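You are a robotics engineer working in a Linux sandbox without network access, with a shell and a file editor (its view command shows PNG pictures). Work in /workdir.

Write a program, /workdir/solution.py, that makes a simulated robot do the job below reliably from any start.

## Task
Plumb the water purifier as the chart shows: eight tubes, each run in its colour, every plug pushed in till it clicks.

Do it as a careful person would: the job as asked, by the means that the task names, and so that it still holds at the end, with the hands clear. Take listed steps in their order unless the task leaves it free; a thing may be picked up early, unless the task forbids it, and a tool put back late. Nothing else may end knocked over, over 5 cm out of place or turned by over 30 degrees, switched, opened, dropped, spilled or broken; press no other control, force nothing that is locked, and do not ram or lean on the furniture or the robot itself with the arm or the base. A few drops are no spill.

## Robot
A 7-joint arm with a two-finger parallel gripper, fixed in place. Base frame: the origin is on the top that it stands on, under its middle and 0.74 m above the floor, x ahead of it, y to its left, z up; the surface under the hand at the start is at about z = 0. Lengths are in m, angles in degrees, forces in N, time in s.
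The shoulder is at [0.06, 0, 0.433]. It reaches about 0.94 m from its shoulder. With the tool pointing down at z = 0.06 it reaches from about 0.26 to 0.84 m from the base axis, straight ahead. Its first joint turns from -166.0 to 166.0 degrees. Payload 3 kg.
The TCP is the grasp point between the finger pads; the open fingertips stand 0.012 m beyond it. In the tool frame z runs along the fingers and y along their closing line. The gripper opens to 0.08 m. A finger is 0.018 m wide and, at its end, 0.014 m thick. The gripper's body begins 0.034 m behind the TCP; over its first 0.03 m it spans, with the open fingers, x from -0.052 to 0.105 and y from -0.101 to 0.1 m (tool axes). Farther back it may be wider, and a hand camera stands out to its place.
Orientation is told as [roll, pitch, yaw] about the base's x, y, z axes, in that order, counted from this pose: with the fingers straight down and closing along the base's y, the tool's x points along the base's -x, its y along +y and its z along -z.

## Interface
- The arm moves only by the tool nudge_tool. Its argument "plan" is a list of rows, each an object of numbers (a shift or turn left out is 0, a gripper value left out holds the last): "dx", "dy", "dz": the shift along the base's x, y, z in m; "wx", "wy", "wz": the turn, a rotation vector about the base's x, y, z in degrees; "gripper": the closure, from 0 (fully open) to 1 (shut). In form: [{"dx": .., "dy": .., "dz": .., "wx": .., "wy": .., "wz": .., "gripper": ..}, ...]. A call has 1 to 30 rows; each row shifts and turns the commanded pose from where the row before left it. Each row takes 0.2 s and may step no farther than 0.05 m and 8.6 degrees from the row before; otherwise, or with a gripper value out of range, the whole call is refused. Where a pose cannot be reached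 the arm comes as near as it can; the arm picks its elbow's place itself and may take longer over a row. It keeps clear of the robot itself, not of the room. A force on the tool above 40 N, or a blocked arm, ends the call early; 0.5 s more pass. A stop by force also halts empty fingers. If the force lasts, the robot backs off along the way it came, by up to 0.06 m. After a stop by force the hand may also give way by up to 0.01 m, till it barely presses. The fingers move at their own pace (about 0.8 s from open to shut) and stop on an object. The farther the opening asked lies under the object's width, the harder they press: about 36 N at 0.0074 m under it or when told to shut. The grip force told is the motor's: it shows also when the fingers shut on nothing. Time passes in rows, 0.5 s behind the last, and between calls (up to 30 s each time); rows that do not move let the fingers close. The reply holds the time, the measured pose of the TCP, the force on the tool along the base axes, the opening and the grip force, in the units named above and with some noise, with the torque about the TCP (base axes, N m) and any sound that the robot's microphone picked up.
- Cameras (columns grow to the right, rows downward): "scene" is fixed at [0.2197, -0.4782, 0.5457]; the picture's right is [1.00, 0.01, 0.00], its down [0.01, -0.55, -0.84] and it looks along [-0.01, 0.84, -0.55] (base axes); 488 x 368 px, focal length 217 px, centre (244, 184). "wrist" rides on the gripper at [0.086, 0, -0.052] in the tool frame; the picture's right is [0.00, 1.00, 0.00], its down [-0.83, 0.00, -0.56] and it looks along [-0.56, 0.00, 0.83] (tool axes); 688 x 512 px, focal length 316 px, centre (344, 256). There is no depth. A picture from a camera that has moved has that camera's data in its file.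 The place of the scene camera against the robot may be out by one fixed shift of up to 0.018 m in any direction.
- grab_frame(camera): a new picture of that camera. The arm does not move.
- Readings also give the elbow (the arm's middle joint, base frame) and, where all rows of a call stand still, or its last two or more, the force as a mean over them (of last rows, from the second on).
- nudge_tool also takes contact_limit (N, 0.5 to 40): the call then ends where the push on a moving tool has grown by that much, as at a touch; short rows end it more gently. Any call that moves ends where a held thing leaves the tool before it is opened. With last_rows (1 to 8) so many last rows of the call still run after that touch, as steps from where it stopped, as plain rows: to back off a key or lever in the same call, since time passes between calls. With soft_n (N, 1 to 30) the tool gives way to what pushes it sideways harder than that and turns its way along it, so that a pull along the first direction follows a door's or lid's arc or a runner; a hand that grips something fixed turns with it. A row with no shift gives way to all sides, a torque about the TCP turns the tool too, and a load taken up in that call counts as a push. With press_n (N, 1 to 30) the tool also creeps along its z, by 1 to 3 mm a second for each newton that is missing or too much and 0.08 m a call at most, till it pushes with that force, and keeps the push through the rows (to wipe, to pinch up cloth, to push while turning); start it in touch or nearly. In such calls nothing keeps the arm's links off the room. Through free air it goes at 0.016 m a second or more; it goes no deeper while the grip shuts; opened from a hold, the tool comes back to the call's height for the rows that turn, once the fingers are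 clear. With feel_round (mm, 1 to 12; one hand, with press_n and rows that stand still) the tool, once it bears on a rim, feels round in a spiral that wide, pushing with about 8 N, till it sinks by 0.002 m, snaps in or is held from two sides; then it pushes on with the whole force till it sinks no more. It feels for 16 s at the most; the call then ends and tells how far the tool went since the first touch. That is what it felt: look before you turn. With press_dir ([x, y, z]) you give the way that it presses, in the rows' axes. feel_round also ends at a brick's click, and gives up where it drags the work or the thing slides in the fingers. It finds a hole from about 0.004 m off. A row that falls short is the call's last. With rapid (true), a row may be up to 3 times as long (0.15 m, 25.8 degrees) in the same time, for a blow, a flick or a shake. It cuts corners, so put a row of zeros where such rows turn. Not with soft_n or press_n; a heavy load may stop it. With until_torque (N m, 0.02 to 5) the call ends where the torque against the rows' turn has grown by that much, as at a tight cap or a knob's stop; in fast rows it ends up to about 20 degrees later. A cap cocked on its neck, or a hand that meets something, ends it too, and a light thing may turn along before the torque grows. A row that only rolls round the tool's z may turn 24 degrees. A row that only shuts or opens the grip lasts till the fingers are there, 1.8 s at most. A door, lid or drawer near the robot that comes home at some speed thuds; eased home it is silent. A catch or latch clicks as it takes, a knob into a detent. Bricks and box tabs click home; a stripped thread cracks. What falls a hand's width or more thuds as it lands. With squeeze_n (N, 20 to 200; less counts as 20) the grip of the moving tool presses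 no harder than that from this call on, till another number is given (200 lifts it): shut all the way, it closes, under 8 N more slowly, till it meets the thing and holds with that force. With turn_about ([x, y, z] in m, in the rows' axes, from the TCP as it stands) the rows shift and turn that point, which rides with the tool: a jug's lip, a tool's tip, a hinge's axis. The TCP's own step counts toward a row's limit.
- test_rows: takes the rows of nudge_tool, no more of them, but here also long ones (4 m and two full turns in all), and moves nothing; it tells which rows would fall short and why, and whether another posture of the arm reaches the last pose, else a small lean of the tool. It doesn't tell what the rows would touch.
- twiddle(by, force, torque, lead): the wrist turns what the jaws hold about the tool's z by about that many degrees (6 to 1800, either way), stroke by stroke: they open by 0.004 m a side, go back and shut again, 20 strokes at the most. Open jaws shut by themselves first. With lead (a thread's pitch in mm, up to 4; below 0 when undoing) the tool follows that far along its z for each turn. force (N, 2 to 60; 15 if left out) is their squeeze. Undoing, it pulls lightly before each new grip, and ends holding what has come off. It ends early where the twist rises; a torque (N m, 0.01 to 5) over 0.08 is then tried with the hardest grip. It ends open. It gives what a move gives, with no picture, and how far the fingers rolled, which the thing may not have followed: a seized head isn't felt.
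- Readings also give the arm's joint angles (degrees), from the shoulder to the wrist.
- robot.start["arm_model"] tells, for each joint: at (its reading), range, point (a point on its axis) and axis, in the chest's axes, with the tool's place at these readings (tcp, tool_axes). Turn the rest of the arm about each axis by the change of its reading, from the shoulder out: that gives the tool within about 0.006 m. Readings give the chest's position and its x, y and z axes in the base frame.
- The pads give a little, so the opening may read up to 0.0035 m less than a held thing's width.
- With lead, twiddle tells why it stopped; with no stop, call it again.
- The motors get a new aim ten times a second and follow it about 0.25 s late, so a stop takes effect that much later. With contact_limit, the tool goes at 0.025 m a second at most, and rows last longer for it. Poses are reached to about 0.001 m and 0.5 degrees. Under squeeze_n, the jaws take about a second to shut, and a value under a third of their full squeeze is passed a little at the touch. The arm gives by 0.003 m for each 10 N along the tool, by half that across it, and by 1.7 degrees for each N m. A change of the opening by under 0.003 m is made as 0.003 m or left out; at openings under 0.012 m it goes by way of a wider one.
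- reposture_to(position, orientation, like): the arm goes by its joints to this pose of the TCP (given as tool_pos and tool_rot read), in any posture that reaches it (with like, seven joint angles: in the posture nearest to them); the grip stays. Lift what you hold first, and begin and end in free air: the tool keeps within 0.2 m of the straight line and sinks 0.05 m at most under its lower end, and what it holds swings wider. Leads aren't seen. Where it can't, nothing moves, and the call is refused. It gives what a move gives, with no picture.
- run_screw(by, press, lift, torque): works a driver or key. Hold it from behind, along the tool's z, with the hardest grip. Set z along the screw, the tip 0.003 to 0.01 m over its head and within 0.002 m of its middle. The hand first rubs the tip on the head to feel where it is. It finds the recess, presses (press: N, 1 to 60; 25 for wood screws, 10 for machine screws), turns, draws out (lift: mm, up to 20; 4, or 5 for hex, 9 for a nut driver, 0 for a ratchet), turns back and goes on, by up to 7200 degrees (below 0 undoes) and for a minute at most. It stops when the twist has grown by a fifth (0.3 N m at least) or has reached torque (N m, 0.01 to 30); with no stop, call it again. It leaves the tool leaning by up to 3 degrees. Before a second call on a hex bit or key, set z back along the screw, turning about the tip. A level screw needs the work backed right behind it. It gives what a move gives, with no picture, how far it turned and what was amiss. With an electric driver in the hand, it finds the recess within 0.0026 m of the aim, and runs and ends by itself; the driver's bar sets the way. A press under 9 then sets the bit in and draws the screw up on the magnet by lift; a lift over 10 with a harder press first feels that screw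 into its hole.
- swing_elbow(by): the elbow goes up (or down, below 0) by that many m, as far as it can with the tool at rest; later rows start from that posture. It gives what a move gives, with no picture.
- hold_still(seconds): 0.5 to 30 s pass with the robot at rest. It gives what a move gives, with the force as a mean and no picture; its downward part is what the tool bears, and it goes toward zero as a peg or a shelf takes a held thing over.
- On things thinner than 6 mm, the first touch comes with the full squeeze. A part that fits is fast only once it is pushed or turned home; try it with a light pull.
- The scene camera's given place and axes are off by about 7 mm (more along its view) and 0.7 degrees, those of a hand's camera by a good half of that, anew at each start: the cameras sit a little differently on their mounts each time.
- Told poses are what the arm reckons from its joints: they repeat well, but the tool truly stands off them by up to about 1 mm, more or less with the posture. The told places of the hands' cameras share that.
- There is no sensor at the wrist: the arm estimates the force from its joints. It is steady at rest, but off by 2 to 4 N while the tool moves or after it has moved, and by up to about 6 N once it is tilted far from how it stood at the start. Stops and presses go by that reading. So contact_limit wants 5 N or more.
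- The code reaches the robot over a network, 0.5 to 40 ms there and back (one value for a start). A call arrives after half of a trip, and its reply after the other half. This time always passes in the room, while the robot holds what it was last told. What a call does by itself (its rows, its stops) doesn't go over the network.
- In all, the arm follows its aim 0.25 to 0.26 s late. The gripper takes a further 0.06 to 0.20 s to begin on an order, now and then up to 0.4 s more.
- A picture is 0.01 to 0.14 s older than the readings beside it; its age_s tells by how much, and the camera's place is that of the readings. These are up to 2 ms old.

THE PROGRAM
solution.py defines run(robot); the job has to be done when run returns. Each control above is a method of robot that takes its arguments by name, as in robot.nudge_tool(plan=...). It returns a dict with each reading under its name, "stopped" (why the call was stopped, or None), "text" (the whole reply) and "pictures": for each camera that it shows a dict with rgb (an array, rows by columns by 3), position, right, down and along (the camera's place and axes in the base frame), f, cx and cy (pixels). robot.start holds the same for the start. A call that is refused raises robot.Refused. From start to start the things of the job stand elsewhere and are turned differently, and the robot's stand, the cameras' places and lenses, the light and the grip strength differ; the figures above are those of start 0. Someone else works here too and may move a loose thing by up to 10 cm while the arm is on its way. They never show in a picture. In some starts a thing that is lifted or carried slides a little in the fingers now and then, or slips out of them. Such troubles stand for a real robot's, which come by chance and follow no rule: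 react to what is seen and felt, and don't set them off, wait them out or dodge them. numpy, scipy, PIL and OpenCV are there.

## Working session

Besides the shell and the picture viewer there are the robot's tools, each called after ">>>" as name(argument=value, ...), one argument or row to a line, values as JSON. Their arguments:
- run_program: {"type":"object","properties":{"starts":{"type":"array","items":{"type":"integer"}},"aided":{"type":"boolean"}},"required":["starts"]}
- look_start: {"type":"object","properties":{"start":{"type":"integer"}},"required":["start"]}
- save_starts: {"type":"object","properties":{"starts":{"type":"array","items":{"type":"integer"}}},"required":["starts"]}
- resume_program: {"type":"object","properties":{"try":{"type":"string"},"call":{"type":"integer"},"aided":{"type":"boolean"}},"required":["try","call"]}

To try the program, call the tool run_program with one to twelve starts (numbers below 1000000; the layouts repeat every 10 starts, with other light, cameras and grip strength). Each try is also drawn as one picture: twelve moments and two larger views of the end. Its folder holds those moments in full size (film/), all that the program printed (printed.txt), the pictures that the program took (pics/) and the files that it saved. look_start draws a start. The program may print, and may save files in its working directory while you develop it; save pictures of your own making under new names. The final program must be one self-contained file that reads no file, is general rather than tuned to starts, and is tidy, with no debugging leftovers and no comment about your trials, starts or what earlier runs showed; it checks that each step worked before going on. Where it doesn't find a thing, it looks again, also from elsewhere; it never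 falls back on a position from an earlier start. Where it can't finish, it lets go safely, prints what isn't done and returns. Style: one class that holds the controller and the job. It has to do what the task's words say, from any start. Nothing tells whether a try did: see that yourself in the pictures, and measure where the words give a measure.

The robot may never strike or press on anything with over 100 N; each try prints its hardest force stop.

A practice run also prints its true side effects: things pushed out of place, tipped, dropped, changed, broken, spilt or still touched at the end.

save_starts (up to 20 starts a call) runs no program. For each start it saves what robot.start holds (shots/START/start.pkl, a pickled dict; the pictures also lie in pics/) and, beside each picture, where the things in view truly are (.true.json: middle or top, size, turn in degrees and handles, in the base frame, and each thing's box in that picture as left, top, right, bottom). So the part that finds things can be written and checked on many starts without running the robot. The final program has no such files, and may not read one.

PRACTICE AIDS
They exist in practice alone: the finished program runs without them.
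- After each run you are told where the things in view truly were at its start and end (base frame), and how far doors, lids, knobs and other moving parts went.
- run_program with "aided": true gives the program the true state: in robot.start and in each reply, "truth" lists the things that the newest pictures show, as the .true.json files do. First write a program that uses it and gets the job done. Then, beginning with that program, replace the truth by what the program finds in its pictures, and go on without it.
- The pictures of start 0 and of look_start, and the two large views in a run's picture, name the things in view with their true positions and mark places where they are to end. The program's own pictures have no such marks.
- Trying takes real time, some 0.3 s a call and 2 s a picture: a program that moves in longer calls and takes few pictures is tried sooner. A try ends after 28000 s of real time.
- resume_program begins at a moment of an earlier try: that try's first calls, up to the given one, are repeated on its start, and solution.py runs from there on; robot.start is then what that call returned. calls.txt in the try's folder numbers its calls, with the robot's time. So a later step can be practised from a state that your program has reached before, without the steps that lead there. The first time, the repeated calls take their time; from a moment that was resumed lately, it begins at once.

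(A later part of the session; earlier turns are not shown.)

>>> run_program(
  starts=[70,71,72,73,75,76,79],
)

```text
start 70: the program ran to its end; ended at 2126 s after 1495 calls; force stops 0; side effects: none; picture: runs/029_start70/film.png
truly, at the start (base frame, m): red tube middle [0.541, 0.308, 0.004]; stem plug middle [0.6, 0.201, 0.008], turned -163.0 degrees; stem plug middle [0.554, 0.186, 0.008], turned -163.0 degrees; yellow tube middle [0.618, 0.4, 0.004]; stem plug middle [0.727, 0.342, 0.008], turned -129.0 degrees; stem plug middle [0.696, 0.305, 0.008], turned -129.0 degrees; yellow tube middle [0.499, 0.188, 0.004]; stem plug middle [0.581, 0.098, 0.008], turned -149.0 degrees; stem plug middle [0.54, 0.073, 0.008], turned -149.0 degrees; yellow tube middle [0.371, 0.117, 0.007]; stem plug middle [0.413, 0.003, 0.008], turned -171.0 degrees; stem plug middle [0.364, -0.007, 0.007], turned -173.0 degrees; black tube middle [0.392, 0.143, 0.005]; stem plug middle [0.486, 0.065, 0.007], turned -140.0 degrees; stem plug middle [0.457, 0.042, 0.008], turned -136.0 degrees; blue tube middle [0.689, 0.357, 0.012]
truly, at the end (base frame, m): red tube middle [0.705, 0.315, 0.023]; yellow tube middle [0.589, 0.194, 0.022]; yellow tube middle [0.541, 0.139, 0.023]; yellow tube middle [0.643, 0.242, 0.024]; black tube middle [0.455, 0.06, 0.025]; stem plug middle [0.484, -0.073, 0.04], turned -135.0 degrees; blue tube middle [0.371, -0.028, 0.027]; stem plug middle [0.517, -0.04, 0.04], turned -135.0 degrees; stem plug middle [0.382, -0.175, 0.04], turned -136.0 degrees; blue tube middle [0.317, -0.077, 0.024]; stem plug middle [0.45, -0.108, 0.04], turned -135.0 degrees; stem plug middle [0.348, -0.209, 0.04], turned -135.0 degrees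; blue tube middle [0.283, -0.111, 0.022]; stem plug middle [0.416, -0.141, 0.04], turned -135.0 degrees; stem plug middle [0.314, -0.243, 0.04], turned -135.0 degrees
END 16 2126.4 266

start 71: the program ran to its end; ended at 283 s after 237 calls; force stops 0; side effects: none; picture: runs/029_start71/film.png
truly, at the start (base frame, m): red tube middle [0.232, 0.42, 0.004]; stem plug middle [0.33, 0.487, 0.008], turned -67.0 degrees; stem plug middle [0.344, 0.466, 0.008], turned -59.0 degrees; yellow tube middle [0.199, 0.514, 0.011]; stem plug middle [0.221, 0.629, 0.008], turned 176.0 degrees; stem plug middle [0.263, 0.614, 0.016], turned 141.0 degrees; yellow tube middle [0.183, 0.346, 0.006]; stem plug middle [0.286, 0.405, 0.008], turned 124.0 degrees; stem plug middle [0.3, 0.324, 0.01], turned 76.0 degrees; yellow tube middle [0.133, 0.214, 0.004]; stem plug middle [0.248, 0.253, 0.008], turned -82.0 degrees; stem plug middle [0.255, 0.211, 0.008], turned -82.0 degrees; black tube middle [0.195, 0.268, 0.005]; stem plug middle [0.317, 0.289, 0.008], turned -96.0 degrees; stem plug middle [0.312, 0.241, 0.008], turned -95.0 degrees; blue tube middle [0.165, 0.589, 0.006]
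truly, at the end (base frame, m): red tube middle [0.232, 0.42, 0.004]; stem plug middle [0.33, 0.487, 0.008], turned -67.0 degrees; stem plug middle [0.344, 0.466, 0.008], turned -59.0 degrees; yellow tube middle [0.199, 0.514, 0.011]; stem plug middle [0.221, 0.629, 0.008], turned 176.0 degrees; stem plug middle [0.263, 0.614, 0.016], turned 141.0 degrees; yellow tube middle [0.183, 0.346, 0.006]; stem plug middle [0.286, 0.405, 0.008], turned 124.0 degrees; stem plug middle [0.3, 0.324, 0.01], turned 76.0 degrees; yellow tube middle [0.133, 0.214, 0.004]; stem plug middle [0.248, 0.253, 0.008], turned -82.0 degrees; stem plug middle [0.255, 0.211, 0.008], turned -82.0 degrees; black tube middle [0.195, 0.268, 0.005]; stem plug middle [0.317, 0.289, 0.008], turned -96.0 degrees; stem plug middle [0.312, 0.241, 0.008], turned -95.0 degrees; blue tube middle [0.165, 0.589, 0.006]
END 0 282.9 34

start 72: the program ran to its end; ended at 2455 s after 1634 calls; force stops 0; side effects: ro yellow tube is still touched; picture: runs/029_start72/film.png
truly, at the start (base frame, m): red tube middle [0.59, 0.333, 0.004]; stem plug middle [0.657, 0.23, 0.008], turned -159.0 degrees; stem plug middle [0.612, 0.213, 0.008], turned -158.0 degrees; yellow tube middle [0.568, 0.471, 0.004]; stem plug middle [0.652, 0.386, 0.014], turned -145.0 degrees; stem plug middle [0.639, 0.373, 0.008], turned -135.0 degrees; yellow tube middle [0.463, 0.295, 0.006]; stem plug middle [0.571, 0.251, 0.011], turned 75.0 degrees; stem plug middle [0.557, 0.222, 0.008], turned 47.0 degrees; yellow tube middle [0.324, 0.2, 0.004]; stem plug middle [0.397, 0.102, 0.008], turned -155.0 degrees; stem plug middle [0.354, 0.081, 0.008], turned -155.0 degrees; black tube middle [0.449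, 0.2, 0.004]; stem plug middle [0.526, 0.104, 0.008], turned -154.0 degrees; stem plug middle [0.483, 0.082, 0.008], turned -151.0 degrees; blue tube middle [0.663, 0.428, 0.004]
truly, at the end (base frame, m): red tube middle [0.602, 0.323, 0.004]; stem plug middle [0.663, 0.221, 0.008], turned -159.0 degrees; stem plug middle [0.65, 0.212, 0.008], turned -146.0 degrees; yellow tube middle [0.669, 0.418, 0.013]; stem plug middle [0.767, 0.354, 0.008], turned -135.0 degrees; stem plug middle [0.779, 0.378, 0.007], turned -101.0 degrees; yellow tube middle [0.459, 0.263, 0.007]; stem plug middle [0.552, 0.191, 0.008], turned 63.0 degrees; stem plug middle [0.568, 0.207, 0.008], turned 56.0 degrees; yellow tube middle [0.597, 0.371, 0.009]; stem plug middle [0.62, 0.488, 0.008], turned 180.0 degrees; stem plug middle [0.602, 0.493, 0.008], turned 168.0 degrees; black tube middle [0.452, 0.129, 0.025]; stem plug middle [0.517, 0.031, 0.04], turned -134.0 degrees
END 8 2455.2 359

start 73: the program ran to its end; ended at 2618 s after 1707 calls; force stops 1, the hardest at 40 N; side effects: none; picture: runs/029_start73/film.png
truly, at the start (base frame, m): red tube middle [0.419, 0.211, 0.004]; stem plug middle [0.527, 0.153, 0.008], turned -130.0 degrees; stem plug middle [0.497, 0.116, 0.008], turned -129.0 degrees; yellow tube middle [0.567, 0.271, 0.009]; stem plug middle [0.688, 0.269, 0.007], turned -97.0 degrees; stem plug middle [0.686, 0.254, 0.008], turned -90.0 degrees; yellow tube middle [0.409, 0.114, 0.004]; stem plug middle [0.507, 0.04, 0.008], turned -138.0 degrees; stem plug middle [0.472, 0.008, 0.008], turned -138.0 degrees; yellow tube middle [0.272, -0.01, 0.004]; stem plug middle [0.361, -0.094, 0.008], turned -144.0 degrees; stem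 plug middle [0.323, -0.122, 0.008], turned -144.0 degrees; black tube middle [0.339, 0.034, 0.004]; stem plug middle [0.446, -0.025, 0.008], turned -130.0 degrees; stem plug middle [0.415, -0.062, 0.008], turned -130.0 degrees; blue tube middle [0.557, 0.287, 0.009]
truly, at the end (base frame, m): red tube middle [0.42, 0.204, 0.004]; stem plug middle [0.531, 0.152, 0.008], turned -129.0 degrees; stem plug middle [0.498, 0.109, 0.008], turned -129.0 degrees; yellow tube middle [0.409, 0.114, 0.004]; stem plug middle [0.507, 0.04, 0.008], turned -138.0 degrees; stem plug middle [0.472, 0.008, 0.008], turned -138.0 degrees; black tube middle [0.383, -0.012, 0.026]; stem plug middle [0.413, -0.144, 0.04], turned 45.0 degrees; stem plug middle [0.515, -0.042, 0.04], turned 45.0 degrees; blue tube middle [0.3, -0.1, 0.026]; stem plug middle [0.447, -0.11, 0.04], turned -135.0 degrees; stem plug middle [0.311, -0.246, 0.04], turned -135.0 degrees; blue tube middle [0.246, -0.149, 0.026]; stem plug middle [0.277, -0.28, 0.04], turned 45.0 degrees; stem plug middle [0.379, -0.178, 0.04], turned 45.0 degrees; blue tube middle [0.213, -0.182, 0.022]
END 8 2617.5 703

start 75: the program ran to its end; ended at 2750 s after 1938 calls; force stops 0; side effects: none; picture: runs/029_start75/film.png
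truly, at the start (base frame, m): red tube middle [0.257, -0.044, 0.004]; stem plug middle [0.356, 0.027, 0.008], turned -66.0 degrees; stem plug middle [0.369, -0.002, 0.008], turned -57.0 degrees; yellow tube middle [0.205, 0.084, 0.004]; yellow tube middle [0.345, -0.022, 0.005]; stem plug middle [0.455, 0.033, 0.007], turned -75.0 degrees; stem plug middle [0.467, -0.014, 0.007], turned -74.0 degrees; yellow tube middle [0.445, -0.241, 0.004]; stem plug middle [0.533, -0.155, 0.008], turned -57.0 degrees; stem plug middle [0.559, -0.196, 0.008], turned -57.0 degrees; black tube middle [0.503, -0.178, 0.01]; stem plug middle [0.53, -0.06, 0.008], turned -29.0 degrees; stem plug middle [0.572, -0.083, 0.008], turned -28.0 degrees; blue tube middle [0.307, 0.004, 0.012]; stem plug middle [0.379, 0.101, 0.008], turned -26.0 degrees; blue tube middle [0.639, -0.408, 0.006]
truly, at the end (base frame, m): red tube middle [0.25, 0.13, 0.021]; stem plug middle [0.368, 0.189, 0.04], turned 135.0 degrees; stem plug middle [0.278, 0.253, 0.008], turned 135.0 degrees; yellow tube middle [0.324, 0.077, 0.027]; stem plug middle [0.334, 0.223, 0.04], turned 136.0 degrees; yellow tube middle [0.426, -0.025, 0.023]; yellow tube middle [0.372, 0.022, 0.022]; black tube middle [0.514, -0.117, 0.024]; blue tube middle [0.642, -0.249, 0.027]; blue tube middle [0.675, -0.282, 0.022]; blue tube middle [0.594, -0.194, 0.028]
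END 15 2749.8 328

start 76: the program ran to its end; ended at 629 s after 434 calls; force stops 1, the hardest at 40 N; side effects: none; picture: runs/029_start76/film.png
truly, at the start (base frame, m): red tube middle [0.483, 0.146, 0.005]; stem plug middle [0.596, 0.09, 0.007], turned -125.0 degrees; stem plug middle [0.563, 0.061, 0.007], turned -123.0 degrees; yellow tube middle [0.623, 0.329, 0.004]; stem plug middle [0.712, 0.245, 0.008], turned -144.0 degrees; stem plug middle [0.673, 0.217, 0.008], turned -144.0 degrees; yellow tube middle [0.352, 0.036, 0.006]; stem plug middle [0.466, 0.023, 0.012], turned 93.0 degrees; stem plug middle [0.466, -0.002, 0.01], turned 63.0 degrees; yellow tube middle [0.38, -0.145, 0.083]; stem plug middle [0.326, -0.069, 0.014], turned 40.0 degrees; stem plug middle [0.306, -0.083, 0.015], turned 63.0 degrees; black tube middle [0.297, -0.033, 0.007]; stem plug middle [0.414, -0.052, 0.008], turned 87.0 degrees; stem plug middle [0.404, -0.083, 0.01], turned 58.0 degrees; blue tube middle [0.456, 0.232, 0.004]
truly, at the end (base frame, m): red tube middle [0.481, 0.145, 0.004]; stem plug middle [0.593, 0.091, 0.008], turned -125.0 degrees; stem plug middle [0.564, 0.06, 0.008], turned -124.0 degrees; yellow tube middle [0.623, 0.329, 0.004]; stem plug middle [0.712, 0.245, 0.008], turned -144.0 degrees; stem plug middle [0.673, 0.217, 0.008], turned -144.0 degrees; yellow tube middle [0.352, 0.036, 0.006]; stem plug middle [0.465, 0.023, 0.012], turned 93.0 degrees; stem plug middle [0.466, -0.002, 0.011], turned 63.0 degrees; yellow tube middle [0.665, 0.4, 0.005]; stem plug middle [0.758, 0.33, 0.011], turned 61.0 degrees; stem plug middle [0.742, 0.308, 0.008], turned 35.0 degrees; black tube middle [0.492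, 0.223, 0.005]; stem plug middle [0.587, 0.151, 0.008], turned 63.0 degrees; blue tube middle [0.212, -0.182, 0.022]; stem plug middle [0.345, -0.212, 0.04], turned -135.0 degrees
END 2 628.8 52

start 79: the program ran to its end; ended at 2569 s after 1773 calls; force stops 1, the hardest at 40 N; side effects: none; picture: runs/029_start79/film.png
truly, at the start (base frame, m): red tube middle [0.227, 0.272, 0.004]; stem plug middle [0.349, 0.267, 0.008], turned -104.0 degrees; stem plug middle [0.338, 0.22, 0.008], turned -104.0 degrees; yellow tube middle [0.235, 0.516, 0.004]; stem plug middle [0.357, 0.526, 0.008], turned -97.0 degrees; stem plug middle [0.352, 0.478, 0.008], turned -97.0 degrees; yellow tube middle [0.218, 0.162, 0.004]; stem plug middle [0.339, 0.18, 0.008], turned -93.0 degrees; stem plug middle [0.337, 0.132, 0.008], turned -93.0 degrees; yellow tube middle [0.233, -0.023, 0.004]; stem plug middle [0.355, -0.019, 0.008], turned -100.0 degrees; stem plug middle [0.347, -0.066, 0.008], turned -100.0 degrees; black tube middle [0.23, 0.072, 0.004]; stem plug middle [0.352, 0.09, 0.008], turned -93.0 degrees; stem plug middle [0.349, 0.042, 0.008], turned -93.0 degrees; blue tube middle [0.229, 0.398, 0.004]
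truly, at the end (base frame, m): red tube middle [0.258, 0.392, 0.015]; stem plug middle [0.394, 0.374, 0.04], turned -90.0 degrees; yellow tube middle [0.284, 0.325, 0.025]; stem plug middle [0.394, 0.422, 0.04], turned -90.0 degrees; stem plug middle [0.394, 0.23, 0.04], turned -90.0 degrees; yellow tube middle [0.284, 0.18, 0.024]; stem plug middle [0.394, 0.278, 0.04], turned -90.0 degrees; stem plug middle [0.394, 0.086, 0.04], turned -90.0 degrees; yellow tube middle [0.279, 0.254, 0.022]; stem plug middle [0.394, 0.326, 0.04], turned -90.0 degrees; stem plug middle [0.394, 0.182, 0.04], turned -90.0 degrees; black tube middle [0.28, 0.062, 0.026]; stem plug middle [0.394, -0.01, 0.04], turned 90.0 degrees; stem plug middle [0.394, 0.134, 0.04], turned 90.0 degrees; blue tube middle [0.283, -0.065, 0.043]; stem plug middle [0.394, 0.038, 0.04], turned -89.0 degrees
END 15 2568.8 189
```

```bash
cd /workdir; python3 lg.py '029_start7[0159]' 0:99 x
```

```text
##### 029_start70 steps 26 refused 0
49 blu-15 PARK blu -67,-255,8,-12° st8 g0.1 to -65,-200 0.7 0.38 1
96 blu-15 PARK blu -51,-321,8,12° st8 g0.5 to -65,-460 0.9 0.38 1
blu-15 blu=12 260 blu-11 @-66,-459,9,-1° H S20,-10,3 e no(-2.4,10.4,-10.8) OK
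blu=14 394 blu-13 PARK yel -136,-155,8,-37° st8 g0.2 to -65,-520 1.2 0.38 1
448 blu-13 PARK bla -148,-134,9,78° st44 g2.6 to -90,-60 0.1 0.36 1
502 blu-13 PARK bla -96,-61,9,-9° st44 g0.7 to -90,0 0.1 0.36 1
549 blu-13 @-79,245,8,-34° H S20,-7,2 e no(-0.2,12.5,-8.7) OK
627 blu=9 @-111,-117,8,58° L S21,-7,7 e no(-6.5,9.7,-2.0) OK
bla-10 bla=7 779 yel-8 PARK red -140,114,8,-27° st53 g1.0 to -90,380 0.1 0.35 1
831 yel-8 PARK yel -59,70,8,-13° st8 g0.1 to -90,220 0.1 0.38 1
yel-8 yel=4 999 yel-6 @-124,298,8,7° H |T it slipped out of the fingers
1036 yel-6 @-123,291,8,6° H S18,-7,1 e no(-0.2,10.4,-7.6) OK
yel=3 1154 yel-5 @-65,-516,10,24° H S20,-8,3 e no(-0.6,11.9,-7.1) OK
yel=1 1287 red-2 PARK red -89,360,8,7° st44 g0.8 to -90,340 0.1 0.36 1
1334 red-2 PARK red -87,342,13,-9° st8 g1.4 to -90,340 0.1 0.38 1
red-2 red=0 
##### 029_start71 steps 5 refused 0
37 blu-15 PARK blu -72,-248,8,-30° st8 g0.6 to -65,-470 0.6 0.38 1
88 blu-15 @-91,-357,7,-19° |T no way was found to move the tube |T2 the arm found no way along the row
"149 blu-15 @-91,-357,8,-20° |T no way was found to move the tube |T2 the arm found no way along the row
178 blu-15 @-91,-357,8,-19° |T no way was found to move the tube |T2 the arm found no way along the row

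##### 029_start75 steps 34 refused 103
blu-15 105 blu=12 MOVE -74,-265,9,37° st206 g3.6 to -150,-210 20 0.4 1 |T carrying was stopped (stopped in row 2: the force on the t
148 blu=12 c6 MOVE -89,-229,8,41° st71 g3.5 to -90,-310 0 0.1 1
191 blu=12 c1 MOVE -82,-287,8,18° st8 g0.2 to -90,-320 0 0 1
230 blu=12 c6 PARK blu -90,-312,9,5° st8 g0.1 to -115,50 0.7 0.38 1
blu=12 347 blu-11 @-77,237,8,21° H S19,-7,2 e no(-0.4,11.9,-11.0) OK
blu=14 487 blu-13 PARK bla -68,-27,8,15° st8 g0.2 to -90,-330 1.1 0.38 1
538 blu-13 PARK yel -132,-91,8,-9° st8 g0.1 to -65,250 1.3 0.38 1
593 blu-13 @-134,-23,8,-23° H S20,-7,3 e no(-2.8,11.7,-7.2) OK
blu=9 bla-10 bla=7 yel-8 916 yel=4 MOVE -79,157,8,43° st53 g0.9 to -90,106 20 0.1 1
yel=4 1008 yel-6 c1 PARK red -115,158,9,-9° st44 g0.7 to -90,-330 1.5 0.36 1
1067 yel-3 c1 PARK yel -85,355,8,14° st8 g0.2 to -65,350 0.9 0.38 1 |T carrying was stopped (stopped in row 1: the force on the t
yel-6 yel=3 1220 yel-5 PARK yel -64,359,9,7° st44 g1.4 to -65,310 0.5 0.36 1
1268 yel-5 @-64,308,10,-1° H S20,-7,3 e no(-1.8,11.4,-8.6) OK
yel=1 1401 red-2 PARK red -96,-321,10,15° st98 g1.7 to -65,260 1.4 0.33 1 |T carrying was stopped (stopped in row 1: the force on the t
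1458 red-2 PARK red -98,201,35,-63° st44 g0.9 to -65,320 1.3 0.36 1
1523 red-2 l0.72 @-76,334,15,12° PARK red -74,335,13,15° st44 g1.3 to -65,260 1.3 0.36 1
1581 red-2 PARK red -67,247,9,-12° st8 g1.5 to -90,-330 1.5 0.38 1
1645 red-2 PARK red -110,-292,10,-6° st152 g2.4 to -90,-330 1.4 0.3 1
1697 red-2 PARK red -181,-214,19,93° st134 g2.1 to -65,260 1.3 0.31 0.5 |T carrying was stopped (stopped in row 2: the force on the t
1756 red-2 PARK red -69,256,8,54° st8 g2.7 to -65,260 1.4 0.38 1
red-2 1885 red=0 l0.74 MOVE -20,302,10,-38° st71 g1.2 to -90,314 40 9.1 1
1931 red=0 @-26,372,8,1° |T no way was found to move the plug

##### 029_start79 steps 34 refused 4
48 blu-15 PARK blu -83,-231,9,31° st8 g0.2 to -90,-370 0.1 0.38 1
97 blu-15 @-106,-426,9,-4° H S19,-8,1 e no(-0.5,11.5,-8.1) OK
blu=12 209 blu-14 PARK yel -45,-129,9,-9° st8 g0.6 to -90,-370 0.4 0.38 1
264 blu-14 PARK blu -146,-291,9,-11° st53 g2.0 to -65,-110 0.8 0.35 1
blu-14 379 blu=11 @-93,-240,13,83° g1.45/-30/10 L S16,-10,5 |T the plug does not sit well in the hand
427 blu=11 MOVE -51,-223,10,53° st53 g1.6 to -60,-152 20 0.4 1
463 blu=11 @-70,-135,8,40° L S18,-8,1 e no(-0.1,11.5,-7.1) OK
blu-13 blu=9 644 bla-10 PARK yel -61,71,9,-2° st8 g0.4 to -90,290 0.3 0.38 1
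692 bla-10 PARK bla -45,-34,9,10° st62 g1.3 to -65,-30 0.7 0.35 1
738 bla-10 PARK bla -72,-17,9,3° st44 g0.7 to -65,30 0.7 0.36 1
783 bla-10 PARK bla -67,26,11,4° st107 g1.7 to -65,40 0.7 0.32 0.5
830 bla-10 PARK bla -90,37,9,-14° st8 g2.5 to -65,-30 0.7 0.38 1
bla-10 947 bla=7 MOVE -22,-74,8,-13° st71 g1.5 to -75,10 20 0.1 1
984 bla=7 MOVE -22,-71,8,-12° st71 g1.4 to -75,10 20 0.1 1
1022 bla=7 @-68,24,8,36° L S19,-8,3 e no(-1.7,12.3,-8.5) OK
1079 yel-8 PARK red -62,111,8,-13° st8 g0.2 to -90,340 0.7 0.38 1
yel-8 yel=4 1249 yel-3 c0 l0.69 @-90,-370,8,-8° H S20,-8,1 e OK
yel=6 1372 yel-5 PARK red -91,342,8,3° st44 g0.7 to -65,450 0.6 0.36 1
1421 yel-5 PARK red -71,450,25,-1° st8 g0.6 to -65,510 0.4 0.38 1 |T the fingers closed to 0.0 m
1451 yel-5 PARK red -64,458,8,-0° st44 g0.7 to -65,510 0.5 0.36 1
yel-5 yel=1 1616 red-2 PARK red -73,473,10,-34° st125 g1.9 to -90,400 0.1 0.31 1
1668 red-2 c3 @-98,391,29,-1° |T the plug is not where it was
1691 red-2 PARK red -93,409,12,-15° st62 g1.1 to -90,400 0.1 0.35 1
red-2 
```

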